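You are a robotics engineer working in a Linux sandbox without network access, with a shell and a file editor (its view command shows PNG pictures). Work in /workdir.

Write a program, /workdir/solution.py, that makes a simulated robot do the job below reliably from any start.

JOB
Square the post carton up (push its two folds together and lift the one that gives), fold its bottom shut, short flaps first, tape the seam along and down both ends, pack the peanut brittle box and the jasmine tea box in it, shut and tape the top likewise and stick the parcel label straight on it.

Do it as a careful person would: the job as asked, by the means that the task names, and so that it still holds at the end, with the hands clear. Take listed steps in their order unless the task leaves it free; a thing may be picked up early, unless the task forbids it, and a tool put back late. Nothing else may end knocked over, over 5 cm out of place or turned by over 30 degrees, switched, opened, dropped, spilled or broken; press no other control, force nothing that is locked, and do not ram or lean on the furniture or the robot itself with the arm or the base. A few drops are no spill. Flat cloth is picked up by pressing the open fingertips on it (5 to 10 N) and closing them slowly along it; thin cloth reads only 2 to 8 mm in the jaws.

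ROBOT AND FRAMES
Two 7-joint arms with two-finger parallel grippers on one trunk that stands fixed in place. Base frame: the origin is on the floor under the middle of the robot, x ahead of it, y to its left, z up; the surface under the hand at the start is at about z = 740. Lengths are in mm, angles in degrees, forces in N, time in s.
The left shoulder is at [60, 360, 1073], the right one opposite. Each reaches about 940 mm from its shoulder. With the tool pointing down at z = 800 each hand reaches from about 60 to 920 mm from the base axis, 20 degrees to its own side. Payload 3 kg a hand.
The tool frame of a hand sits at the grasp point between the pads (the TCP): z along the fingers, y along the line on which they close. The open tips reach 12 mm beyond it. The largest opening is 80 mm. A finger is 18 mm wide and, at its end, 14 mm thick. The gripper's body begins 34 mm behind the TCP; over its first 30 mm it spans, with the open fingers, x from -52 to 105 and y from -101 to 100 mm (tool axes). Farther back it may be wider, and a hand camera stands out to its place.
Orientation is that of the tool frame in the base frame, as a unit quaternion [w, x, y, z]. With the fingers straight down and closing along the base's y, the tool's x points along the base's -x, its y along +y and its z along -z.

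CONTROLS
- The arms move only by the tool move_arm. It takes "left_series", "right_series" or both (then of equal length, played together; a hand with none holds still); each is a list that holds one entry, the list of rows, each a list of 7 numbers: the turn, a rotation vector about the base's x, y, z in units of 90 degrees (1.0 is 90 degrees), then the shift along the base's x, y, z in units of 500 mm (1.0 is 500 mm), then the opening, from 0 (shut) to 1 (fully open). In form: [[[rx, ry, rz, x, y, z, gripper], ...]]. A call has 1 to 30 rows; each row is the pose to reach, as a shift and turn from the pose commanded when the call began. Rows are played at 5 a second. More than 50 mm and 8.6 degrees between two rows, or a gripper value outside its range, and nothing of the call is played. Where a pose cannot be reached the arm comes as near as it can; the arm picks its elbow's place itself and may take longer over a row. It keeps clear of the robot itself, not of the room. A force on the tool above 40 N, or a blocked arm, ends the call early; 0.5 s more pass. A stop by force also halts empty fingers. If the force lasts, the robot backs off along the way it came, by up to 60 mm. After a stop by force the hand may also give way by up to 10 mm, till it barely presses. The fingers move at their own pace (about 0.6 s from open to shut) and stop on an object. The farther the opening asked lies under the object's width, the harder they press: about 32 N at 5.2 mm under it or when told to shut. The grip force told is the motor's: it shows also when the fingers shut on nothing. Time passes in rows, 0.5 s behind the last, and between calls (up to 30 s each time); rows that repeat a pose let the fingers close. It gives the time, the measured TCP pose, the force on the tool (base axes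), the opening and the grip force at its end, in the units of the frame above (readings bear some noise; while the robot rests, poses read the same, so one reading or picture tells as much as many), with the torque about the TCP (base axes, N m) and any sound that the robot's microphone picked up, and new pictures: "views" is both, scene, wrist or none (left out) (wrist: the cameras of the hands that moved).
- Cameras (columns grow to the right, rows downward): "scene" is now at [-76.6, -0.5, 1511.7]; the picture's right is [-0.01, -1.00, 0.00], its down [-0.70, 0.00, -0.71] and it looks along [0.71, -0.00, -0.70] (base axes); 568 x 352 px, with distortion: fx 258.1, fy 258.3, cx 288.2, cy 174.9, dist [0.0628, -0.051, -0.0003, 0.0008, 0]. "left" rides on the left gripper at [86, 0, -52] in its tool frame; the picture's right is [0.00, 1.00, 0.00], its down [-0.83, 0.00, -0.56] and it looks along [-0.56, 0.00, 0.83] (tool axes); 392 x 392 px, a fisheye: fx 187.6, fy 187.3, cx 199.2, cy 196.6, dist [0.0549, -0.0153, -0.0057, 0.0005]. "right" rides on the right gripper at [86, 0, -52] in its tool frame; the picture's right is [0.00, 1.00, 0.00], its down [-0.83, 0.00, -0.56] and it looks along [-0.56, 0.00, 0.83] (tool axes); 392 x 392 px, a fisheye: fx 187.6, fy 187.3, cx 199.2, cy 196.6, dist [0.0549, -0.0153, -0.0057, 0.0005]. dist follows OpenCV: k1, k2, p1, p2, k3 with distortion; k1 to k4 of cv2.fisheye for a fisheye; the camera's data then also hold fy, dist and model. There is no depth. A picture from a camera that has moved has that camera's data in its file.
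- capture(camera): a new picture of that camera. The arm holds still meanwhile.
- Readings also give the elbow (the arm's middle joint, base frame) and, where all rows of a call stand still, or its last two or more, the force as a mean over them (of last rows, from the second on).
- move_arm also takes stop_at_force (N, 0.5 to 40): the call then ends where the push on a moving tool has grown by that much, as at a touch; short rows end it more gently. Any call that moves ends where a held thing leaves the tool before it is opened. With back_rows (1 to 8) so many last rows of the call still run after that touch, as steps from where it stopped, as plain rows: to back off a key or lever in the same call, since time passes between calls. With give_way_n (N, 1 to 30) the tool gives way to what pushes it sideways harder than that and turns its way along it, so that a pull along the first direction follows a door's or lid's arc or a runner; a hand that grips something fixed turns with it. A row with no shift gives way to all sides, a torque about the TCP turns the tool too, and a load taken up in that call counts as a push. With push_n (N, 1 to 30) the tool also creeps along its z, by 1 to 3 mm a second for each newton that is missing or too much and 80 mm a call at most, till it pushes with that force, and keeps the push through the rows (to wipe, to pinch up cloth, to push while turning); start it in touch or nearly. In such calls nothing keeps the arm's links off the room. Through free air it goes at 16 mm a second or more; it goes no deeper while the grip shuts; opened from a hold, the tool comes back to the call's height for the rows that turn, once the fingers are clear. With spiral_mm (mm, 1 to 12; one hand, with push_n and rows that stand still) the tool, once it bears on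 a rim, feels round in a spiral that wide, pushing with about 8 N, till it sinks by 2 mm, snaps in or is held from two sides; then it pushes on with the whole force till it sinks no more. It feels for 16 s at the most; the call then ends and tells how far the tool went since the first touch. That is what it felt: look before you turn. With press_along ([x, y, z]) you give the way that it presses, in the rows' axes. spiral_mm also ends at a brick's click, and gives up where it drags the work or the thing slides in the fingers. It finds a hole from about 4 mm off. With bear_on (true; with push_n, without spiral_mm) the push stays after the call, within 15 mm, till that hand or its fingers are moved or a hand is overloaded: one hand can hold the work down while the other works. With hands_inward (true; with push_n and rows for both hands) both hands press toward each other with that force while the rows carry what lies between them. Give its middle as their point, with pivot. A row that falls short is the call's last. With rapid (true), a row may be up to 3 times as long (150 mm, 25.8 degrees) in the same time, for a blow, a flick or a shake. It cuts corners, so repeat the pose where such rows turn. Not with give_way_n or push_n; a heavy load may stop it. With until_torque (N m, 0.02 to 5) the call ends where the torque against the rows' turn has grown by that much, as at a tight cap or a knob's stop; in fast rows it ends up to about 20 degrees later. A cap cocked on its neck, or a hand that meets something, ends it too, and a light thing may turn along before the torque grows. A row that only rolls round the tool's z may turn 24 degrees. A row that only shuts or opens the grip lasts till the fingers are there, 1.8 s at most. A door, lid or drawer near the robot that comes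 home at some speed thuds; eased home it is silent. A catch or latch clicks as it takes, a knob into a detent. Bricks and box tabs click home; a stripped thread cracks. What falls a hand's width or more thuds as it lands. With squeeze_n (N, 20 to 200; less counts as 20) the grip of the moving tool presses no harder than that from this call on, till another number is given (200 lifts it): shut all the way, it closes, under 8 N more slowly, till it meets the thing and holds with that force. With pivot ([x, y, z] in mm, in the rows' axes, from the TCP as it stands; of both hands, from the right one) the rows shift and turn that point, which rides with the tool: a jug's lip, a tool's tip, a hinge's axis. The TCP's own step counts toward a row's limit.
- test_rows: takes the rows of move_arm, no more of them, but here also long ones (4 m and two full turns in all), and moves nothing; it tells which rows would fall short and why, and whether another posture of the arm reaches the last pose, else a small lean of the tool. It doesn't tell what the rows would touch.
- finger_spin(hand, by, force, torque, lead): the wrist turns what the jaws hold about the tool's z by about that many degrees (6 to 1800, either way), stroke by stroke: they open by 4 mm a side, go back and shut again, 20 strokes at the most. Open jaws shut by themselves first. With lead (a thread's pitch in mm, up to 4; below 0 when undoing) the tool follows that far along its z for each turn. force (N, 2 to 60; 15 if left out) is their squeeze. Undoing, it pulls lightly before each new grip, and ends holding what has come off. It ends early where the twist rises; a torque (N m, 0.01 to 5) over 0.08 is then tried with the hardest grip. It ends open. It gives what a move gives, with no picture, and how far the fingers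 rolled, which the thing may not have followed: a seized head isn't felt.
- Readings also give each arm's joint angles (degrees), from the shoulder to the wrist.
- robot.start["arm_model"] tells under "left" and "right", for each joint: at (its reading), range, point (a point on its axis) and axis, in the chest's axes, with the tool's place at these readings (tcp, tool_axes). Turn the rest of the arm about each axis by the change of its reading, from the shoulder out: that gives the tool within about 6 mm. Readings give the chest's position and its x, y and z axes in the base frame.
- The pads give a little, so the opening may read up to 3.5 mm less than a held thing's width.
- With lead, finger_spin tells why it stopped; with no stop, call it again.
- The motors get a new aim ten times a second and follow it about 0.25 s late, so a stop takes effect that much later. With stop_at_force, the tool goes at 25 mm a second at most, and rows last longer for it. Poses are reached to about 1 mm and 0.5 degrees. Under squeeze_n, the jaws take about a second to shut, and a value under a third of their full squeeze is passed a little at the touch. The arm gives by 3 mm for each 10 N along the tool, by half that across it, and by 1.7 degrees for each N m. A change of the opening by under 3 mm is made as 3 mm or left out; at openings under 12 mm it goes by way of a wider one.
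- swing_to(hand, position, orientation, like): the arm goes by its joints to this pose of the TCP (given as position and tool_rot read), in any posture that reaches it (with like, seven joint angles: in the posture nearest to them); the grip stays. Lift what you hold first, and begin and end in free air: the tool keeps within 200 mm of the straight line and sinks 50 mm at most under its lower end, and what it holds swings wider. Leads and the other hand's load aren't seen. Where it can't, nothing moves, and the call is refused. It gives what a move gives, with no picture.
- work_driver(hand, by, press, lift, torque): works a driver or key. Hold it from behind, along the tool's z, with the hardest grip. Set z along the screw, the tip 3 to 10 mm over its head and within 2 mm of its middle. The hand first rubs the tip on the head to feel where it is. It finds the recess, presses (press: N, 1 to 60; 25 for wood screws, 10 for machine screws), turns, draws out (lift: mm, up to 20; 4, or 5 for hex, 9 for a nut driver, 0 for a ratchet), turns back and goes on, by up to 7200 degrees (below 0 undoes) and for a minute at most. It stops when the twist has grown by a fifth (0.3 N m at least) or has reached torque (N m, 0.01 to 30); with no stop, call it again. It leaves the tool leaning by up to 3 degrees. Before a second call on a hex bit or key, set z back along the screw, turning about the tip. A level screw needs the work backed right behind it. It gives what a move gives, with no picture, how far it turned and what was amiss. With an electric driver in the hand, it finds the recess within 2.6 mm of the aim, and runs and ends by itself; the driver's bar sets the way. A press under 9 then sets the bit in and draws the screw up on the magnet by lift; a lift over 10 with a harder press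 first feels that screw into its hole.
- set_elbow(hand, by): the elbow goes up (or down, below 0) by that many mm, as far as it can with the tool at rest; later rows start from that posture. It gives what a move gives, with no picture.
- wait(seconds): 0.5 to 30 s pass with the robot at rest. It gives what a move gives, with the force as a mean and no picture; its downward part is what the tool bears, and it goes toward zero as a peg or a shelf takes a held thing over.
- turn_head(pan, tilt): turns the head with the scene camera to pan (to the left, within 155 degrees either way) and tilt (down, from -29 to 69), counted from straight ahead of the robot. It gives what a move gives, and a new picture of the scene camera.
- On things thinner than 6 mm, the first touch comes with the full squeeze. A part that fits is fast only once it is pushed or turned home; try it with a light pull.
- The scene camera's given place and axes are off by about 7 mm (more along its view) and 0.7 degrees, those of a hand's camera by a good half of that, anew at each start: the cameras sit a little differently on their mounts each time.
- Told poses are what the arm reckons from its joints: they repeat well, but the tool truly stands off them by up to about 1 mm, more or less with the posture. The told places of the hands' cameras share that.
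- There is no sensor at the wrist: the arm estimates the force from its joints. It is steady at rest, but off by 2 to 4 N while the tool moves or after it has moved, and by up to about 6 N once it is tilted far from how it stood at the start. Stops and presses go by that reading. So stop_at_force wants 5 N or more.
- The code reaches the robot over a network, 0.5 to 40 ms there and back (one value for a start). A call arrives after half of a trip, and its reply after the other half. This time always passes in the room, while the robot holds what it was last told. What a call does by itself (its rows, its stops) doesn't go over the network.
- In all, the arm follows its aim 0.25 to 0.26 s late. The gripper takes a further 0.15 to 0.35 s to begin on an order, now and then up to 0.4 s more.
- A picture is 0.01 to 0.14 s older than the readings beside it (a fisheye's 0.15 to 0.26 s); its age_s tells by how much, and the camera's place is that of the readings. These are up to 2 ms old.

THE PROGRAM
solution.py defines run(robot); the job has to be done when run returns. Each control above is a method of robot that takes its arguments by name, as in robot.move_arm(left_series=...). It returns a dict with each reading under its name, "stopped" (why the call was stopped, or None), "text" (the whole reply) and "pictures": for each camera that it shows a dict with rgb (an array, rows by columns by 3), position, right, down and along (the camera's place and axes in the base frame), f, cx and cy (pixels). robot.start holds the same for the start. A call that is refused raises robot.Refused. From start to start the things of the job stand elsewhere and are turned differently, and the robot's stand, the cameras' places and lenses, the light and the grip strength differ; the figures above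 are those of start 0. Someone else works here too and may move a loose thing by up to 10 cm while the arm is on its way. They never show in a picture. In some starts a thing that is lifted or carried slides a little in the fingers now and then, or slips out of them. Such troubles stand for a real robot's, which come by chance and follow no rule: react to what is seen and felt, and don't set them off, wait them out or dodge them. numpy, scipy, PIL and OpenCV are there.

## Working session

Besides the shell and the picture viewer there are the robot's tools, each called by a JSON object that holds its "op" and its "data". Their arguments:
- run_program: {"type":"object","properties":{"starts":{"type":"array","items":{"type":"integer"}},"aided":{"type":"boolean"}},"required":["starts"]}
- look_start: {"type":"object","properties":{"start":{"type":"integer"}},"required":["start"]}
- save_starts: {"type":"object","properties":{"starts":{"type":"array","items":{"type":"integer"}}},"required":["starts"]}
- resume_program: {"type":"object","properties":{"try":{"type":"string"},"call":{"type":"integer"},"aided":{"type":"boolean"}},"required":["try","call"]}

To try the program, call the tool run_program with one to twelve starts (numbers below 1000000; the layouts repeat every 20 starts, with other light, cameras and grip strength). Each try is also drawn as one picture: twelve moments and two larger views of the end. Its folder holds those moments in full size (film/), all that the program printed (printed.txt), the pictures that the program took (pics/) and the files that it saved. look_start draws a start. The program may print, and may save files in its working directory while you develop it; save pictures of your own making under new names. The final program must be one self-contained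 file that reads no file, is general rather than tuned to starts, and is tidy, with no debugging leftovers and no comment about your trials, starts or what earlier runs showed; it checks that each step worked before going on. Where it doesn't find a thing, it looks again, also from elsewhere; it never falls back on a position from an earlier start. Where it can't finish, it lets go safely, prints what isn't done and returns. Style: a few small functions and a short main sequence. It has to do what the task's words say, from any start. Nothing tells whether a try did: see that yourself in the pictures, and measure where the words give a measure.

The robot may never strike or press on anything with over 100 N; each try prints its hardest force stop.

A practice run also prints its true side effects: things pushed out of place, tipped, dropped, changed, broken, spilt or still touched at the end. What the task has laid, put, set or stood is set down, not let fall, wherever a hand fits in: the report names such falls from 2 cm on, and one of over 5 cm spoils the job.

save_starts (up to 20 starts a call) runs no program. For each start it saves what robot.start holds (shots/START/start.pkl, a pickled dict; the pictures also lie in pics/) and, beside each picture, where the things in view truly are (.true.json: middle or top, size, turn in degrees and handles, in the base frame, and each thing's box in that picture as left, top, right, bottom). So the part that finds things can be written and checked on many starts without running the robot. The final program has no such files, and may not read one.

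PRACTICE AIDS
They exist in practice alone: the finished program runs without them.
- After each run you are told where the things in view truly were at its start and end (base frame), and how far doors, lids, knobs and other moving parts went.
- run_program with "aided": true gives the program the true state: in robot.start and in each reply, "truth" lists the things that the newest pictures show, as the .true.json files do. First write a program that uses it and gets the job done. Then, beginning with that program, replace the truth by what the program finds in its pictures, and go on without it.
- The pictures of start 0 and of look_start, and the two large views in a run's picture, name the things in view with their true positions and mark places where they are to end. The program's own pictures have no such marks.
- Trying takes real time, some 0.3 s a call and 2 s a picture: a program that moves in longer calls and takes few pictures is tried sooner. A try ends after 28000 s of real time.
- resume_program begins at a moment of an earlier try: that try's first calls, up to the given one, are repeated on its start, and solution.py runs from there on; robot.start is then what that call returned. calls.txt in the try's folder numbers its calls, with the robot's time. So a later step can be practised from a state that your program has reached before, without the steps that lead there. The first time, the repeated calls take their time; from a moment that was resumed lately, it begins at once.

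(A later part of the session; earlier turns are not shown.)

```bash
cd /workdir; cat src/a_base.py src/b_types.py
```

```text
"""Squares up a post carton, shuts and tapes its bottom, packs it, shuts and tapes its top, and labels it.

Lengths are in mm and angles in degrees. A pose is (position, rotation matrix, opening in mm) of a hand.
"""
from collections import namedtuple
from functools import partial
from itertools import product

import cv2
import numpy as np
from scipy.ndimage import map_coordinates
from scipy.optimize import least_squares
from scipy.spatial.transform import Rotation

HANDS = ("left", "right")
X, Y, Z = np.eye(3)
TABLE = 740.0
BOARD = 3.5                         # thickness of the card
LENGTH, WIDTH, DEPTH = 220.0, 150.0, 101.0
FLAP = 75.0
END, SIDE = 111.5, 76.75            # from the carton's middle to the hinges of its short and long flaps
SHORT_DROP = 4.0                    # the short flaps hinge that much nearer to the middle of the walls
FLAPS = ("left", "right", "near", "far")
BOTTOM_UP = TABLE + FLAP + DEPTH + 1    # heights of the upper hinges
UPRIGHT = TABLE + BOARD / 2 + DEPTH
TIP = 12.0                          # the fingertips reach that far beyond the TCP


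class Failed(Exception):
    """A step did not work."""


# ---------------------------------------------------------------- geometry

def vec(*values):
    return np.array(values, float)


def unit(v):
    return np.asarray(v, float) / np.linalg.norm(v)


def sin(angle):
    return np.sin(np.radians(angle))


def cos(angle):
    return np.cos(np.radians(angle))


def turn(axis, angle):
    return Rotation.from_rotvec(unit(axis) * np.radians(angle)).as_matrix()


def heading(yaw):
    """The level directions along and to the left of a yaw."""
    return vec(cos(yaw), sin(yaw), 0), vec(-sin(yaw), cos(yaw), 0)


def bearing(v):
    return np.degrees(np.arctan2(v[1], v[0]))


def tool(z, y):
    """The tool's rotation with the fingers along z, closing along y."""
    z = unit(z)
    y = unit(y - z * np.dot(y, z))
    return np.column_stack([np.cross(y, z), y, z])


def put(spot, rotation, point, opening=None):
    """The pose that puts a spot of the hand (tool frame) at a point."""
    return point - rotation @ vec(*spot), rotation, opening


def shifted(pose, shift):
    return (pose[0] + shift, *pose[1:])


def opened(pose, opening):
    return pose[0], pose[1], opening


# ---------------------------------------------------------------- the arms

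DOWN = tool(-Z, Y)
CLEAR = 1090.0                      # at this height a hand is clear of everything on the table
LENS = 86, 0, -52
SHOULDER = {"left": vec(60, 360, 1073), "right": vec(60, -360, 1073)}
PARKED = {"left": (vec(380, 330, 1120), DOWN, None), "right": (vec(380, -560, 1120), DOWN, None)}
POSTURE = {                         # joint angles that keep each task away from the joints' ends
    "left parked": [0, -43, 0, 150, 0, 73, 0], "right parked": [-30, -32, 0, 142, 0, 69, -30],
    "pinch": [80, 45, -10, 105, -115, 70, 68], "fold": [19, 42, 16, 96, 108, 61, -144],
    "hold seam": [89, 44, -39, 85, -21, 37, 78], "hold side": [43, 44, 0, 81, 59, 35, -91],
    "above": [-15, 0, 15, 118, 22, 66, 78], "pinch side": [75, 25, -10, 121, -106, 74, -30],
    "left clamp": [16, 25, 16, 119, 113, 66, -150], "right clamp": [-8, 22, -21, 124, 70, 111, -151],
    "left spread": [52, 33, -11, 89, 42, 43, -73], "right spread": [35, 4, -38, 127, 40, 57, -117],
    "stick label": [48, 36, 3, 100, -61, 32, 11], "pinch label": [45, 25, -5, 115, -100, 45, 45],
    "pack": [65, 15, -35, 112, 45, 50, 100], "rim": [50, 33, -5, 75, -10, 60, 55],
}


class Arms:
    """Plays waypoints on the robot and keeps track of what was commanded."""

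    def __init__(self, robot):
        self.robot, self.state = robot, robot.start
        self.pose = {hand: (*self.measured(hand), min(80.0, self.width(hand))) for hand in HANDS}
        self.taken = {}             # for a hand that holds something, the pose and posture in which it took it

    def measured(self, hand):
        w, x, y, z = self.state[hand + "_tool_rot"]
        return vec(*self.state[hand + "_position"]), Rotation.from_quat([x, y, z, w]).as_matrix()

    def width(self, hand):
        return self.state[hand + "_grip_width"]

    def rows(self, waypoints, step, swivel):
        """Even rows through the waypoints; the hands pass theirs together."""
        now = {hand: self.pose[hand] for hand in waypoints}
        rows = {hand: [] for hand in waypoints}
        for k in range(max(map(len, waypoints.values()))):
            legs = {}
            for hand, poses in waypoints.items():
                p, r, opening = poses[min(k, len(poses) - 1)]
                legs[hand] = p - now[hand][0], Rotation.from_matrix(r @ now[hand][1].T).as_rotvec(), opening
            count = max(max(np.linalg.norm(d) / step, np.degrees(np.linalg.norm(v)) / swivel) for d, v, _ in legs.values())
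            for hand, (d, v, opening) in legs.items():
                p, r, before = now[hand]
                for t in np.linspace(0, 1, max(1, int(np.ceil(count))) + 1)[1:]:
                    now[hand] = p + d * t, Rotation.from_rotvec(v * t).as_matrix() @ r, before if opening is None else opening
                    rows[hand].append(now[hand])
        return rows

    def move(self, step=40.0, swivel=7.5, hold=0, left=None, right=None, **options):
        """Moves through a pose or a list of poses for each hand. Returns why it ended early, or None."""
        waypoints = {hand: poses if isinstance(poses, list) else [poses]
                     for hand, poses in zip(HANDS, (left, right)) if poses is not None}
        rows = {hand: r + r[-1:] * hold for hand, r in self.rows(waypoints, step, swivel).items()}
        for first in range(0, len(next(iter(rows.values()))), 30):
            series = {}
            for hand in rows:
                p0, r0, _ = self.pose[hand]
                part = rows[hand][first:first + 30]
                series[hand + "_series"] = [[[*map(float, Rotation.from_matrix(r @ r0.T).as_rotvec() / (np.pi / 2)),
                                              *map(float, (p - p0) / 500), float(opening / 80)] for p, r, opening in part]]
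                self.pose[hand] = part[-1]
            self.state = self.robot.move_arm(views="none", **series, **options)
            reason = self.state["stopped"] or next((v for k, v in self.state.items() if "out of reach" in k), None)
            if reason or "push_n" in options:
                for hand in HANDS if reason else rows:
                    self.pose[hand] = (*self.measured(hand), self.pose[hand][2])
            if reason:
                return reason
        return None

    def go(self, **arguments):
        """A move that has to reach its end."""
        reason = self.move(**arguments)
        if reason:
            raise Failed(reason)

    def rise(self, hand, height, **arguments):
        """Straight up to that height, unless the hand is higher."""
        if self.pose[hand][0][2] < height - 1:
            self.go(**{hand: shifted(self.pose[hand], Z * (height - self.pose[hand][0][2]))}, **arguments)

    def touch(self, hand, pose, force=6):
        """Creeps toward the pose until the hand touches. Returns how far short of the pose that was."""
        reason = self.move(step=3, stop_at_force=force, **{hand: pose})
        if not reason or "force" not in reason:
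            raise Failed(reason or "the %s hand touched nothing" % hand)
        return np.linalg.norm(self.pose[hand][0] - pose[0])

    def bear_down(self, hand, force):
        self.go(hold=8, push_n=force, press_along=[0, 0, -1], bear_on=True, **{hand: self.pose[hand]})

    def grip(self, hand, opening, squeeze=200):
        self.taken.pop(hand, None)
        self.go(hold=3, squeeze_n=squeeze, **{hand: opened(self.pose[hand], opening)})

    def holds(self, hand):
        return self.width(hand) > 1.5 and self.state[hand + "_gripper_force"] > 5

    def take(self, hand, name, thinnest, thickest, opening=0):
        """Grips a thing; one that could be crushed, only down to an opening."""
        grasp = self.pose[hand]
        self.grip(hand, opening, 20 if opening else 200)
        if not (self.holds(hand) and thinnest < self.width(hand) < thickest):
            self.grip(hand, grasp[2])
            raise Failed("the %s is not between the fingers" % name)
        self.taken[hand] = grasp, list(self.state[hand + "_joint angles"])

    def swing(self, hand, pose, like):
        """Goes to the pose by the joints, in the posture nearest to the angles given; if need be by way of its parking place."""
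        if pose[2] is not None and pose[2] != self.pose[hand][2]:
            self.grip(hand, pose[2])
        try:
            self.swing_straight(hand, pose, like)
        except self.robot.Refused:
            self.swing_straight(hand, PARKED[hand], POSTURE[hand + " parked"])
            self.swing_straight(hand, pose, like)

    def swing_straight(self, hand, pose, like):
        x, y, z, w = map(float, Rotation.from_matrix(pose[1]).as_quat())
        self.state = self.robot.swing_to(hand=hand, position=[*map(float, pose[0])], orientation=[w, x, y, z], like=like)
        self.pose[hand] = (*self.measured(hand), self.pose[hand][2])
        if self.state["stopped"]:
            raise Failed(self.state["stopped"])

    def picture(self, camera):
        return self.robot.capture(camera=camera)["pictures"][camera]


class Carton(namedtuple("Carton", "middle yaw hinge skew flaps", defaults=(90.0, (0.0, 0.0, 0.0, 0.0)))):
    """The standing carton: its middle on the floor plan, the yaw of its seam, the height of its long flaps' hinges,
    the angle between its walls, and how far the left, right, near and far flap are folded in."""

    @property
    def along(self):
        return heading(self.yaw)[0]

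    @property
    def across(self):
        return heading(self.yaw)[1]

    def at(self, x, y, z):
        return self.middle + self.along * x + self.across * y + Z * (self.hinge + z)

    def folded(self, **angles):
        return self._replace(flaps=tuple(angles.get(name, angle) for name, angle in zip(FLAPS, self.flaps)))


class Thing(namedtuple("Thing", "middle yaw size")):
    """An upright block on the table."""

    def outline(self):
        steps = np.linspace(-0.5, 0.5, 9)
        ring = [(a, b, 0) for t in steps for s in (-0.5, 0.5) for a, b in ((t, s), (s, t))]
        return self.middle + (np.array(ring) * self.size) @ turn(Z, self.yaw).T + Z * TABLE

    def gap(self, points):
        """How near the points come to it; below zero they are in it. Heights are sure, so a gap above counts fourfold."""
        local = (points - self.middle) @ turn(Z, self.yaw)
        outside = np.abs(local[:, :2]) - vec(*self.size[:2]) / 2
        aside = np.linalg.norm(np.maximum(outside, 0), axis=1) + np.minimum(outside.max(axis=1), 0)
        return np.maximum(aside, 4 * (local[:, 2] - TABLE - self.size[2])).min()
```

```bash
cd /workdir; cat src/d_steps.py
```

```text
# ---------------------------------------------------------------- squaring up

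def slide(arms, start, goal):
    """Drags the flat carton under two fingertips. A place is (middle, yaw)."""
    def hands(place, height):
        ahead, left = heading(place[1])
        return {hand: (place[0] + left * aside + Z * (TABLE + height), tool(-Z, ahead), 0) for hand, aside in zip(HANDS, (165, -130))}

    arms.go(**hands(start, 130))
    arms.go(step=20, **hands(start, 32))
    arms.go(step=4, hold=2, **hands(start, 19))
    arms.go(step=8, swivel=2, hold=2, **hands(goal, 19))
    arms.go(step=20, **hands(goal, 120))


def raise_walls(arms, middle, yaw):
    """Pushes the folds together, lifts the right one and bends the walls past square so that they stay up."""
    ahead, left = heading(yaw)
    upright = tool(-Z, ahead)
    by_left = middle + left * 200 + Z * (TABLE + 14), upright, 0
    by_right = middle - left * 201 + Z * (TABLE + 15), upright, 0
    arms.go(left=shifted(by_left, Z * 90), right=shifted(by_right, Z * 90))
    arms.go(left=shifted(by_left, Z * 10), right=shifted(by_right, Z * 10), step=20)
    arms.go(left=by_left, right=by_right, step=4, hold=1)
    arms.touch("right", shifted(by_right, left * 40), 7)
    arms.go(left=shifted(by_left, -left * 12), right=shifted(arms.pose["right"], left * 12 + Z * 12), step=3, hold=2)

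    def heel(angle):        # the left fold moves right as the walls rise, which makes room for the left hand
        return middle + left * (191 - min(80, WIDTH * (1 - cos(angle)))) + Z * (TABLE + BOARD)

    def crest(angle):       # the right fold
        return heel(angle) - left * (LENGTH + WIDTH * cos(angle) + BOARD * sin(angle)) + Z * WIDTH * sin(angle)

    def stop(angle, press=0):           # beside the left fold
        lean = np.interp(angle, [42, 72], [0, 28])
        point = heel(angle) - left * (lean / 3 * cos(angle) - BOARD * sin(angle) + press) + Z * (lean / 3 * sin(angle) - 0.5)
        return put((-9, 0, TIP), turn(ahead, -lean) @ upright, point)

    def anchor(angle, press=0):         # on the foot of the left wall
        wall, outward = Z * sin(angle) - left * cos(angle), Z * cos(angle) + left * sin(angle)
        point = heel(angle) + wall * 12 + outward * (BOARD - press)
        return put((-9, 0, TIP), turn(ahead, -np.interp(angle, [40, 70], [0, 30])) @ upright, point)

    def lifter(angle, press=0):
        return put((9, 0, TIP), upright, crest(angle) + left * press - Z * 3)

    def fork(angle, press=0, away=0):   # the open fingers stand astride the right fold
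        away += max(0, 14 * (np.tan(np.radians(max(0, angle - 90))) - np.tan(np.radians(12))))
        point = crest(angle) + left * (70 / cos(12) - away) + Z * (BOARD - press)
        return put((0, 35, TIP), tool(left * sin(12) - Z * cos(12), left), point, 70)

    def squeeze(angle):
        return np.interp(angle, [8, 20, 40], [12, 3, 2])

    def weight(angle):
        return np.interp(angle, [16, 30, 60, 72, 100, 115], [0, -2, -2, 4, 4, 0])

    angles = [6, 8, 10, 13, 16, 20, 25, 30, 35, 40, 45, 50, 55, 58]
    arms.go(left=[stop(a, squeeze(a)) for a in angles], right=[lifter(a, squeeze(a)) for a in angles], step=7, hold=1)
    angles = np.linspace(52, 16, 8)
    arms.go(left=[stop(a) for a in angles], right=[lifter(a) for a in angles])
    arms.go(right=[lifter(16, -8), shifted(lifter(16, -8), Z * 90), shifted(fork(16, 0, 10), Z * 90), shifted(fork(16, 0, 10), Z * 30)])
    arms.go(right=[fork(16, 0, 10), fork(16)], step=6)
    arms.go(left=[shifted(stop(16), left * 2 + Z * 12), anchor(17, -3), anchor(17, 1)], step=6, hold=1)
    angles = np.r_[np.linspace(20, 55, 9), np.linspace(59, 73, 5)]
    arms.go(left=[anchor(a, 1.5) for a in angles], right=[fork(a, weight(a)) for a in angles], step=6, hold=1)
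    angles = np.linspace(76, 93, 6)
    arms.go(left=[shifted(anchor(73, 1.5), left * 85 * (cos(73) - cos(a))) for a in angles],
            right=[fork(a, weight(a)) for a in angles], step=5, hold=1)
    p, r, _ = arms.pose["left"]
    arms.go(left=[(p + left * 10 + Z * 40, r, 0), (p + left * 30 + Z * 130, upright, 0), (p + left * 150 + Z * 250, upright, 0)], step=30)
    for _ in range(2):
        arms.go(right=[fork(a, weight(a)) for a in np.linspace(96, 133, 10)], step=7, hold=10)
        arms.go(right=[fork(a, np.interp(a, [100, 130], [-2, 0])) for a in np.linspace(130, 92, 8)], hold=1)
    arms.go(right=[fork(a, np.interp(a, [84, 90], [-8, -4])) for a in np.linspace(90, 75, 6)] + [fork(75, -60, 10)], hold=1, step=10)


def square_up(arms, eyes):
    place = squaring_place(eyes)
    for _ in range(4):
        middle, yaw, skew = eyes.lying()
        if skew > 65:
            return
        if np.linalg.norm(middle - place[0]) > 12 or abs(yaw - place[1]) > 3:
            slide(arms, (middle, yaw), place)
            eyes.flat = vec(*place[0][:2], place[1], skew)
        else:
            raise_walls(arms, middle, yaw)
            eyes.flat = vec(*middle[:2], yaw, 86)
        park(arms, "left")
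    raise Failed("the carton's walls do not stand")


def pinch_flap(arms, pinch, hover, like):
    arms.swing("left", shifted(pinch, hover), like)
    arms.go(left=[shifted(pinch, -pinch[1][:, 2] * 45), pinch], step=15)
    arms.take("left", "flap", 1.5, 7)


def set_carton_down(arms, pose):
    arms.go(left=shifted(pose, Z * 12), step=20)
    arms.touch("left", shifted(pose, -Z * 12), 5)
    arms.grip("left", 32)
    park(arms, "left")


def stand_up(arms, eyes, goal):
    """Takes the lying carton by its upper flap and stands it bottom up at the goal (middle, yaw)."""
    middle, yaw, skew = eyes.lying()
    ahead, left = heading(yaw)
    edge = middle - left * WIDTH / 2 * cos(skew) - ahead * (DEPTH / 2 + FLAP) + Z * (TABLE + 5.5 + WIDTH * sin(skew))
    hold = tool(turn(Z, -15) @ ahead, Z)
    point = edge + ahead * 10
    park(arms, "right")
    pinch_flap(arms, (point, hold, 40), -hold[:, 2] * 60 + Y * 60 + Z * 80, POSTURE["pinch"])
    along, across = heading(goal[1])
    quarter = goal[1] + 90 - yaw
    rim = goal[0] + across * SIDE + along * WIDTH / 2 * cos(skew) + Z * (TABLE + 2 * FLAP + DEPTH - 10)

    def tipped(point, angle, swung):
        return point, turn(Z, swung) @ turn(left, angle) @ hold, 0

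    arms.go(left=[tipped(point + Z * 40, 0, 0), tipped(point + Z * 150 + left * 30, 25, 0),
                  tipped(point + Z * 210 + left * 60, 60, 20), tipped(rim + Z * 90, 90, quarter)])
    set_carton_down(arms, tipped(rim, 90, quarter))
    eyes.standing(Carton(*goal, BOTTOM_UP, 85))


def recentre(arms, eyes, goal):
    """Carries the carton by its upright left flap to the goal, unless it stands there."""
    def by_flap(box, opening):
        return box.at(0, SIDE, FLAP - 10), tool(box.along * sin(15) - Z * cos(15), box.across), opening

    box = eyes.standing()
    if np.linalg.norm(box.middle - goal[0]) < 10 and abs(box.yaw - goal[1]) < 4:
        return box
    park(arms, "right")
    pinch_flap(arms, by_flap(box, 50), Z * 70, POSTURE["rim"])
    placed_box = box._replace(middle=goal[0], yaw=goal[1])
    arms.go(left=shifted(by_flap(box, 0), Z * 12), step=6)
    set_carton_down(arms, by_flap(placed_box, 0))
    return eyes.standing(placed_box.folded(left=0))


# ---------------------------------------------------------------- folding an end shut

def crease_short(arms, box, end):
    """Rolls a short flap (end 1: far, -1: near) over under a fingertip on its edge."""
    rotation = leaning(box.along, 20)

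    def on_edge(angle, lift=0):
        point = box.at(end * (END - FLAP * sin(angle)), 10, FLAP * cos(angle) + 1.5 * sin(angle) - SHORT_DROP + lift)
        return put((-9, -end * 47, TIP), rotation, point, 80)

    arms.go(right=on_edge(0, 50))
    arms.go(right=on_edge(0, 9), step=20)
    felt = arms.touch("right", on_edge(0, -10)) - 12
    arms.go(right=[on_edge(a, felt * cos(a)) for a in np.linspace(0, 93, 16)], hold=2)
    arms.go(right=[on_edge(a, felt * cos(a)) for a in np.linspace(93, 40, 6)] + [on_edge(37, 60)], hold=1)


def overbend_short(arms, box, end):
    """Presses a creased short flap into the carton, so that it springs back less."""
    rotation = tool(-Z * cos(10) - box.along * end * sin(10), box.along)

    def on_face(angle, lift=0):
        radius, spot = (43, 54) if angle < 80 else (29, 40)
        point = box.at(end * (END - radius * sin(angle) + 1.75 * cos(angle)), 0,
                       radius * cos(angle) + 1.75 * sin(angle) - SHORT_DROP + lift)
        return put((0, -end * spot, TIP), rotation, point, 80)

    arms.go(right=on_face(48, 100))
    arms.go(right=on_face(48, 6), step=20)
    arms.go(right=[on_face(a) for a in np.linspace(48, 126, 14)], hold=5)
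    arms.go(right=[on_face(a) for a in np.linspace(126, 60, 10)], hold=1)
    arms.go(right=on_face(60, 110))


def fold_left_flap(arms, box):
    """The long flaps jam on raised short ones, so the right hand keeps those down until the left flap traps them."""
    def on_shorts(lift):
        return put((-9, 0, TIP), leaning(box.along, 20), box.at(0, 4, lift - SHORT_DROP), 80)

    def on_edge(angle, lift=0, away=0):
        point = box.at(-92, SIDE - FLAP * sin(angle) + away, FLAP * cos(angle) + 1.75 * sin(angle) + lift)
        return put((9, 47, TIP - 10), from_side(box.along, 1, np.interp(angle, [45, 85], [0, 25])), point, 80)

    start = box.flaps[0]
    arms.swing("left", on_edge(start, 70, 90), POSTURE["fold"])
    arms.go(right=on_shorts(130))
    arms.go(right=on_shorts(42), step=15)
    arms.go(right=on_shorts(1), step=5, hold=2)
    arms.go(left=[on_edge(start, 30), on_edge(start, 10)], step=20)
    felt = arms.touch("left", on_edge(start, -10)) - 12.5
    arms.go(left=[on_edge(a, np.interp(a, [15, 35], [felt, 0])) for a in np.arange(start, 44, 3)], hold=2)
    arms.go(right=[on_shorts(30), on_shorts(160)], step=12)
    arms.go(left=[on_edge(a) for a in np.linspace(45, 91, 12)], hold=2)
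    arms.go(left=[on_edge(a) for a in np.linspace(90, 30, 9)] + [on_edge(30, 40, 40), on_edge(30, 120, 160)])


def fold_right_flap(arms, box):
    def on_edge(angle, lift=0):
        point = box.at(0, FLAP * sin(angle) - SIDE, FLAP * cos(angle) + 1.75 * sin(angle) + lift)
        return put((np.interp(angle, [60, 90], [0, -3]), 0, TIP), leaning(box.along, 20), point, 80)

    start = box.flaps[1]
    arms.go(right=on_edge(start, 50))
    arms.go(right=on_edge(start, 12), step=15)
    felt = arms.touch("right", on_edge(start, -8)) - 11
    arms.go(right=[on_edge(a, np.interp(a, [15, 35, 80, 90], [felt, -1, 0, 2])) for a in np.arange(start, 91, 4)], hold=2)
    arms.go(right=[on_edge(a) for a in np.linspace(90, 30, 9)] + [on_edge(30, 80)])


def hold_seam(arms, box):
    """The left hand presses both long flaps shut at the near end."""
    def astride(lift, opening):
        return put((9, 0, TIP), tool(box.along * sin(50) - Z * cos(50), box.across), box.at(-85, 0, 1.75 + lift), opening)

    arms.swing("left", shifted(astride(130, 76), -box.along * 60), POSTURE["hold seam"])
    arms.go(left=astride(80, 76))
    arms.go(left=astride(55, 76), step=15)
    arms.go(left=[astride(*a) for a in ((40, 70), (30, 56), (20, 46), (10, 40), (2, 40), (-5, 40))], step=4, hold=2)
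    arms.bear_down("left", 22)
    if arms.pose["left"][0][2] > astride(5, 40)[0][2]:
        raise Failed("the flaps do not lie flat")


def shut(arms, eyes, goal):
    """Folds the flaps that still stand, the short ones first, and leaves the left hand holding them down."""
    def stands(flap):
        return eyes.box.flaps[FLAPS.index(flap)] < 22

    def check(flap, **angles):
        eyes.standing(eyes.box.folded(**angles))
        if stands(flap):
            raise Failed("the %s flap still stands" % flap)

    eyes.standing()
    if stands("left"):
        for flap, end in ("near", -1), ("far", 1):
            if stands(flap):
                crease_short(arms, eyes.box, end)
                check(flap, **{flap: 47})
        for flap, end in ("near", -1), ("far", 1):
            overbend_short(arms, eyes.box, end)
            check(flap, **{flap: 66})
        fold_left_flap(arms, recentre(arms, eyes, goal))
        check("left", left=44, near=85, far=85)
    if stands("right"):
        fold_right_flap(arms, eyes.box)
        check("right", left=40, right=45)
    hold_seam(arms, eyes.box)
    return eyes.standing(eyes.box.folded(left=90, right=90, near=90, far=90))


# ---------------------------------------------------------------- taping

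def take_gun(arms, eyes):
    grasp = gun_grasp(eyes.thing(GUN))
    arms.go(right=shifted(grasp, Z * 50))
    arms.go(right=grasp, step=5, stop_at_force=12)
    arms.take("right", GUN, 18, 26)
    eyes.gun_rests = eyes.gun_rests or [grasp]
    arms.rise("right", 810, step=6)


def lay_gun_down(arms, eyes, rest, height):
    position, rotation, _ = rest
    arms.go(right=opened(at_height(rest, height), 0), step=20, swivel=5)
    set_down(arms, "right", rest)
    middle = position + rotation @ DOWN.T @ -GRIP
    eyes.things[GUN] = eyes.things[GUN]._replace(middle=middle * vec(1, 1, 0), yaw=bearing(-rotation[:, 0]))


def move_gun_aside(arms, eyes):
    if eyes.things[GUN].middle[1] > -500:
        take_gun(arms, eyes)
        eyes.gun_rests[1:] = [shifted(eyes.gun_rests[0], -Y * 170)]
        lay_gun_down(arms, eyes, eyes.gun_rests[1], 810)


def move_gun_home(arms, eyes):
    if len(eyes.gun_rests) > 1:
        take_gun(arms, eyes)
        lay_gun_down(arms, eyes, eyes.gun_rests[0], 810)


def gun_at(box, x, z, slope):
    """The right hand's pose with the roller's axis at that place and the gun pointing at that slope."""
    head = -box.along * cos(slope) + Z * sin(slope)
    gun = np.column_stack([head, np.cross(-box.across, head), -box.across])
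    return box.at(x, 0, z) + gun @ (GRIP - ROLLER), gun @ DOWN, 0


def hold_side(arms, box):
    """The left hand leaves the seam to the gun and bears on the flap beside it."""
    def beside(lift):
        return put((9, 0, TIP), from_side(box.along, 1, 45), box.at(10, 60, 1.75 + lift), 80)

    held = arms.pose["left"]
    arms.go(left=[shifted(held, Z * 20 - box.along * 20), shifted(held, Z * 90 - box.along * 60 + box.across * 140)], step=20)
    arms.swing("left", shifted(beside(70), box.across * 90), POSTURE["hold side"])
    arms.go(left=beside(10), step=20)
    arms.go(left=beside(-5), step=2, hold=1)
    arms.bear_down("left", 24)


def tape(arms, eyes, box):
    """Up the far wall, along the seam, down the near wall, and cut. The gun gives sideways, so the roller's path
    lies inside the carton's outline, except round the near corner, where it would jam."""
    take_gun(arms, eyes)
    arms.rise("right", 900, step=15)
    note("gun")
    arms.go(right=[at_height((box.at(0, -280, 0), DOWN, 0), 1000), shifted(gun_at(box, 60, 50, -100), -box.across * 160)], step=25, swivel=6)
    arms.go(right=[gun_at(box, 138, 60, -100), gun_at(box, 138, -52, -100)], step=20)
    arms.go(right=gun_at(box, 115, -52, -100), step=3, hold=3)
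    arms.go(right=[gun_at(box, 115, -4, -100), gun_at(box, 114, 5, -101), gun_at(box, 109, 10, -104), gun_at(box, 100, 10.5, -109),
                   gun_at(box, 70, 9, -118)], step=4, swivel=2, hold=1)
    hold_side(arms, box)
    arms.go(right=[gun_at(box, 0, 6, -130), gun_at(box, -95, 5, -137), gun_at(box, -108, 8, -139)], step=5, swivel=2, hold=1)
    arms.go(right=[gun_at(box, -113 - 14 * sin(a), 12 * cos(a) + 1, -140 - a / 13) for a in np.linspace(15, 90, 6)]
            + [gun_at(box, -128, -9, -147)], step=3, hold=2)
    wall = -100 - arms.touch("right", gun_at(box, -100, -9, -147), 6)      # a weak grip leaves the gun some play
    note("wall", wall)
    near = np.clip(wall + 6, -117, -106)
    arms.go(right=[gun_at(box, near, -9, -147)], step=3, hold=2)
    arms.go(right=[gun_at(box, near, -58, -147)], step=3, hold=1)
    arms.go(right=[gun_at(box, near - 4, -58, -138), gun_at(box, near - 6, -58, -127)], swivel=1.5, hold=1)
    arms.go(right=gun_at(box, -153, -58, -127), step=4)
    arms.go(right=[shifted(gun_at(box, -150, -30, -115), -box.across * 140)], step=20, swivel=5)
    note("gun")
    arms.rise("right", 980, step=25)
    lay_gun_down(arms, eyes, eyes.gun_rests[-1], 980)
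    arms.go(left=shifted(arms.pose["left"], Z * 60 + box.across * 40), step=20)
    park(arms, "left")


def seal(arms, eyes, goal):
    tape(arms, eyes, shut(arms, eyes, goal))
    if not eyes.taped():
        raise Failed("the tape has not taken")


# ---------------------------------------------------------------- turning over

def both(poses):
    """Turns a list of poses of both hands into a list for each hand."""
    return {hand: [pose[hand] for pose in poses] for hand in HANDS}


def roll_onto_end(arms, eyes, goal):
    """Clamps the long walls between the hands and rolls the carton onto its far end."""
    def hands(point, yaw, roll=0, gap=-7.0):
        along, across = heading(yaw)
        return {hand: put((0, 0, TIP), turn(across, roll) @ from_side(along, side, 0),
                          point + across * side * (WIDTH / 2 + BOARD + gap), 44) for hand, side in zip(HANDS, (1, -1))}

    def rolled(roll):
        point = (start + (end - start) * roll / 90) * vec(1, 1, 0) + Z * (TABLE + 183.5 * sin(roll) + 152 * cos(roll) + 18)
        return hands(point, box.yaw + (goal[1] - box.yaw) * roll / 90, roll)

    box, along = eyes.standing(), heading(goal[1])[0]
    start, end = box.at(-70, 0, -25), goal[0] + along * 57 + Z * (TABLE + 183.5)
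    for hand, pose in hands(start + Z * 150, box.yaw, gap=50).items():
        arms.swing(hand, pose, POSTURE[hand + " clamp"])
    arms.go(step=25, **hands(start, box.yaw, gap=14))
    arms.go(step=3, hold=1, **hands(start, box.yaw))
    arms.go(step=12, swivel=4, **both([rolled(a) for a in range(0, 91, 10)]))
    arms.go(step=3, hold=1, **hands(end, goal[1], 90))
    arms.go(step=4, **hands(end, goal[1], 90, 14))
    arms.go(**both([hands(end + Z * 20, goal[1], 90, 40), hands(end + Z * 170, goal[1], 90, 70)]))
    park(arms, *HANDS)


def tip_upright(arms, eyes, goal):
    """Takes the carton from its end by the left flap and stands it on its bottom."""
    def tipped(angle, clear):
        level = (point + (rim - point) * angle / 90) * vec(1, 1, 0)
        rotation = turn(Z, (goal[1] - yaw) * angle / 90) @ turn(across, angle) @ hold
        return level + Z * (TABLE + 168 * sin(angle) + 113.5 * cos(angle) + clear), rotation, 0

    middle, yaw, flap = eyes.on_end(goal[0] + heading(goal[1])[0] * 31, goal[1])
    along, across = heading(yaw)
    hold = tool(along, -across)
    point = middle - along * (DEPTH / 2 + FLAP - 10) + across * (SIDE - 65 * sin(flap)) + Z * (TABLE + 113.5)
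    rim = goal[0] + heading(goal[1])[1] * SIDE
    park(arms, "right")
    pinch_flap(arms, (point, hold, 40), Z * 120 - along * 50, POSTURE["pinch side"])
    arms.go(left=[tipped(a, 30) for a in range(0, 91, 15)], step=25, swivel=6)
    set_carton_down(arms, tipped(90, 0))
    eyes.standing(Carton(*goal, UPRIGHT))


# ---------------------------------------------------------------- packing

def on_long_flaps(box, angles, radius, face, pitch, lift=0, away=0):
    """Both hands on the inner (face 1) or outer (-1) faces of the long flaps, which are folded in by these angles."""
    poses = {}
    for hand, side, angle in zip(HANDS, (1, -1), angles):
        room = 17 * np.tan(np.radians(max(0, 90 - pitch + angle))) if face > 0 else 0
        gap = face * (BOARD / 2 + room + away)
        point = box.at(0, side * (SIDE - radius * sin(angle) - gap * cos(angle)), radius * cos(angle) - gap * sin(angle) + lift)
        poses[hand] = put((9 * face, 0, TIP), from_side(box.along, side, pitch), point, 80)
    return poses


def spread_flaps(arms, eyes):
    """Bends the long flaps outward, so that a hand fits into the carton."""
    box = eyes.standing()
    start = vec(*box.flaps[:2])
    for hand, pose in on_long_flaps(box, (-30, -30), 58, 1, 62, lift=150).items():
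        arms.swing(hand, pose, POSTURE[hand + " spread"])
    arms.go(step=20, **both([on_long_flaps(box, start, 58, 1, 62, lift, 8) for lift in (60, 0)]))
    arms.go(step=6, hold=4, **both([on_long_flaps(box, start + (-64 - start) * t, 58, 1, 62) for t in np.linspace(0, 1, 12)]))
    arms.go(step=10, **both([on_long_flaps(box, (a, a), 58, 1, 62) for a in (-55, -45, -35, -25)]))
    arms.go(**on_long_flaps(box, (-25, -25), 58, 1, 62, 120))
    park(arms, "left")
    if max(eyes.standing(box.folded(left=-30, right=-30)).flaps[:2]) > -18:
        raise Failed("the flaps do not stay spread")


def raise_flaps(arms, eyes):
    """Pushes the spread flaps back upright."""
    box = eyes.standing()
    start = vec(*box.flaps[:2])
    for hand, pose in on_long_flaps(box, start, 62, -1, 35, 130, 40).items():
        arms.swing(hand, pose, POSTURE[hand + " clamp"])
    arms.go(step=20, **on_long_flaps(box, start, 62, -1, 35, 0, 20))
    arms.go(step=6, hold=4, **both([on_long_flaps(box, start + (3.5 - start) * t, 62, -1, 35) for t in np.linspace(0, 1, 8)]))
    arms.go(**both([on_long_flaps(box, (0, 0), 62, -1, 35, 0, 40), on_long_flaps(box, (0, 0), 62, -1, 35, 160, 80)]))
    park(arms, *HANDS)
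    if min(eyes.standing(box.folded(left=-9, right=-9)).flaps[:2]) < -20:
        raise Failed("the flaps do not stay up")


PACKING_YAW = -4                    # turned so, the carton suits the left wrist
INSET, ASIDE, LEAN = 1, -3, 20      # a grasp with which the hand and its camera just fit into the carton


def grasps(goods, depths=(INSET,), tilts=(0,), asides=(ASIDE,), leans=(LEAN,)):
    """Grasps across a box."""
    for depth, tilt, aside, lean in product(depths, tilts, asides, leans):
        yield from sorted(((goods.middle + lengthwise * aside + Z * (TABLE + goods.size[2] - depth),
                            turn(lengthwise, tilt) @ leaning(closing, lean), goods.size[1] + 20)
                           for lengthwise, closing in (heading(goods.yaw), heading(goods.yaw + 180))), key=partial(stretch, "left"))


def ease(others, grasp):
    """The room and the reach that a grasp leaves, as far as they matter."""
    return min(room(grasp, others), 755 - stretch("left", grasp), 20)


def carton_block(middle, yaw):
    return Thing(middle, yaw, (228, 234, 176))


def take_goods(arms, name, grasp):
    width = KINDS[name].size[1]
    arms.swing("left", at_height(grasp, 990), overhand("left", grasp))
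    arms.go(left=shifted(grasp, Z * 35), step=25)
    arms.go(left=grasp, step=5, stop_at_force=10)
    arms.take("left", name, width - 8, width + 2, width - 3.5)
    note("goods", name)


def free_place(eyes, goods, grasp, others):
    """The nearest place where a box will be easy to take, and the grasp as it will be there."""
    options = product(grid(np.arange(380, 760, 15), np.arange(40, 340, 15), 0).reshape(-1, 3), (0, -45, 45, -90, 90))
    for middle, angle in sorted(options, key=lambda option: np.linalg.norm(option[0] - goods.middle) + abs(option[1])):
        moved = Thing(middle, goods.yaw + angle, goods.size)
        release = middle + turn(Z, angle) @ (grasp[0] - goods.middle), turn(Z, angle) @ grasp[1], grasp[2]
        if (middle[0] > np.polyval(eyes.front, middle[1]) + 65 and min(other.gap(moved.outline()) for other in others) > 40
                and ease(others, release) > 10 and max(ease(others, grasp) for grasp in grasps(moved)) >= 20):
            return moved, release
    raise Failed("there is no free place for a box")


def make_room(arms, eyes, name, carton, coming=()):
    """Moves a box to where the hand fits round it. A grasp by its top edges alone keeps the hand above its neighbours."""
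    others = eyes.obstacles(name) + [carton]
    for _ in range(3):
        goods = eyes.thing(name)
        if max(ease([*others, *coming], grasp) for grasp in grasps(goods)) > 10:
            return goods
        grasp = max(grasps(goods, (3, -5), (0, -6, 6), vec(0, -0.15, 0.15, -0.3, 0.3, -0.42, 0.42) * goods.size[0], (0, 15, 30)),
                    key=lambda grasp: min(12, ease(others, grasp)))
        moved, release = free_place(eyes, goods, grasp, [*others, *coming])
        note("drag", name[:3], moved.middle - goods.middle, moved.yaw - goods.yaw, grasp[0] - goods.middle, grasp[1][2, 1:], ease(others, grasp))
        take_goods(arms, name, grasp)
        arms.go(left=[opened(shifted(pose, Z * 60), None) for pose in (grasp, release)], step=15, swivel=5)
        set_down(arms, "left", release)
        eyes.things[name] = moved
    raise Failed("there is no room for the hand round the " + name)


def clear_space(arms, eyes, goal):
    """Frees the boxes while the carton is still flat."""
    for name in PEANUT, TEA:
        make_room(arms, eyes, name, Thing(vec(*eyes.flat[:2], 0), eyes.flat[2], (252, 374, 10)), [carton_block(*goal)])
    park(arms, "left")


def pack(arms, eyes, name, floor):
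    """Sets a box into the carton, that high above the table."""
    box = eyes.standing()
    if eyes.on_carton(name, floor) is None:
        park(arms, "right")
        goods = make_room(arms, eyes, name, carton_block(box.middle, box.yaw))
        take_goods(arms, name, max(grasps(goods), key=partial(ease, eyes.obstacles(name) + [carton_block(box.middle, box.yaw)])))
        arms.rise("left", 1010, step=25)
        place = box.middle + box.across * ASIDE + Z * (TABLE + floor + goods.size[2] - INSET), leaning(-box.along, LEAN), None
        beside = shifted(at_height(place, 1010), box.across * 190)
        arms.swing("left", beside, POSTURE["pack"])
        arms.go(left=at_height(place, 975), step=25)
        note("goods", name)
        if arms.touch("left", shifted(place, -Z * 12), 6) > 27:
            raise Failed("the %s catches on something" % name)
        arms.grip("left", goods.size[1] + 14)
        arms.go(left=[at_height(place, 975), beside], step=20)
        arms.swing("left", PARKED["left"], POSTURE["left parked"])
        if eyes.on_carton(name, floor) is None:
            raise Failed("the %s does not lie in the carton" % name)
    del eyes.things[name]


# ---------------------------------------------------------------- labelling

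def take_label(arms, eyes):
    """Pinches the end that overhangs the feeder and peels the label off."""
    label = eyes.thing(LABEL)
    ahead = heading(label.yaw)[0]
    pinch = put((0, 0, TIP), pitched(ahead), label.middle - ahead * 39 + Z * (TABLE + label.size[2] + 8), 44)
    arms.swing("left", shifted(pinch, Z * 110 - ahead * 50), POSTURE["pinch label"])
    arms.go(left=shifted(pinch, -ahead * 35), step=20)
    arms.go(left=pinch, step=6, hold=1)
    arms.grip("left", 0)
    note("pinched")
    arms.go(left=opened(shifted(pinch, Z * 70 - ahead * 18), 0), step=4)
    arms.rise("left", 1000, step=15)
    note("up")
    bed = label.middle + grid(range(-25, 26, 5), range(-25, 26, 5), TABLE + label.size[2])
    if coloured(colours_at(eyes.picture("left"), bed), "white").mean() > 0.4:
        raise Failed("the label is still on its feeder")
    park(arms, "left")


def lay_label(arms, box):
    """Sets the label's free end on the parcel, lays the rest down after it and draws the finger out from under it."""
    def laid(angle, lift=0):
        return box.at(39 - 84 * cos(angle), 28, 21.25 + 84 * sin(angle) + lift), pitched(box.along), 0

    arms.swing("left", laid(56, 50), POSTURE["stick label"])
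    arms.go(left=laid(56), step=8, hold=1)
    note("first")
    arms.go(left=[laid(a) for a in np.linspace(52, 0, 14)], hold=2)
    arms.go(left=opened(shifted(laid(0), (box.along + Z) * 4.5), 12), hold=2)
    arms.go(left=shifted(arms.pose["left"], -box.along * 40), step=2, hold=1)
    arms.rise("left", 980)
    note("up")


def stick_label(arms, eyes):
    if eyes.label_on_parcel() is None:
        park(arms, "right")
        lay_label(arms, eyes.box)
        park(arms, "left")
    place = eyes.label_on_parcel()
    note("label", place)
    if place is None or abs(place[2]) > 8:
        raise Failed("the label is not straight on the parcel")


def press_label(arms, box):
    """Presses the label down spot by spot; rubbing would drag the parcel. A dab may end early, by force."""
    def dab(x, opening):
        rotation = tool(box.along * sin(35) - Z * cos(35), box.across)
        return [put((9, 0, TIP), rotation, box.at(x, 28, lift), opening) for lift in (6, -1, -1, -1, 6)]

    park(arms, "right")
    arms.swing("left", shifted(dab(0, 6)[0], Z * 100), POSTURE["hold seam"])
    for opening, xs in (6, range(50, -51, -10)), (44, range(-50, 51, 10)):
        arms.go(left=dab(xs[0], opening)[0], step=15, hold=3)
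        for x in xs:
            arms.move(left=dab(x, opening), step=12)
    arms.rise("left", 980)
    note("done")
    park(arms, "left")
```

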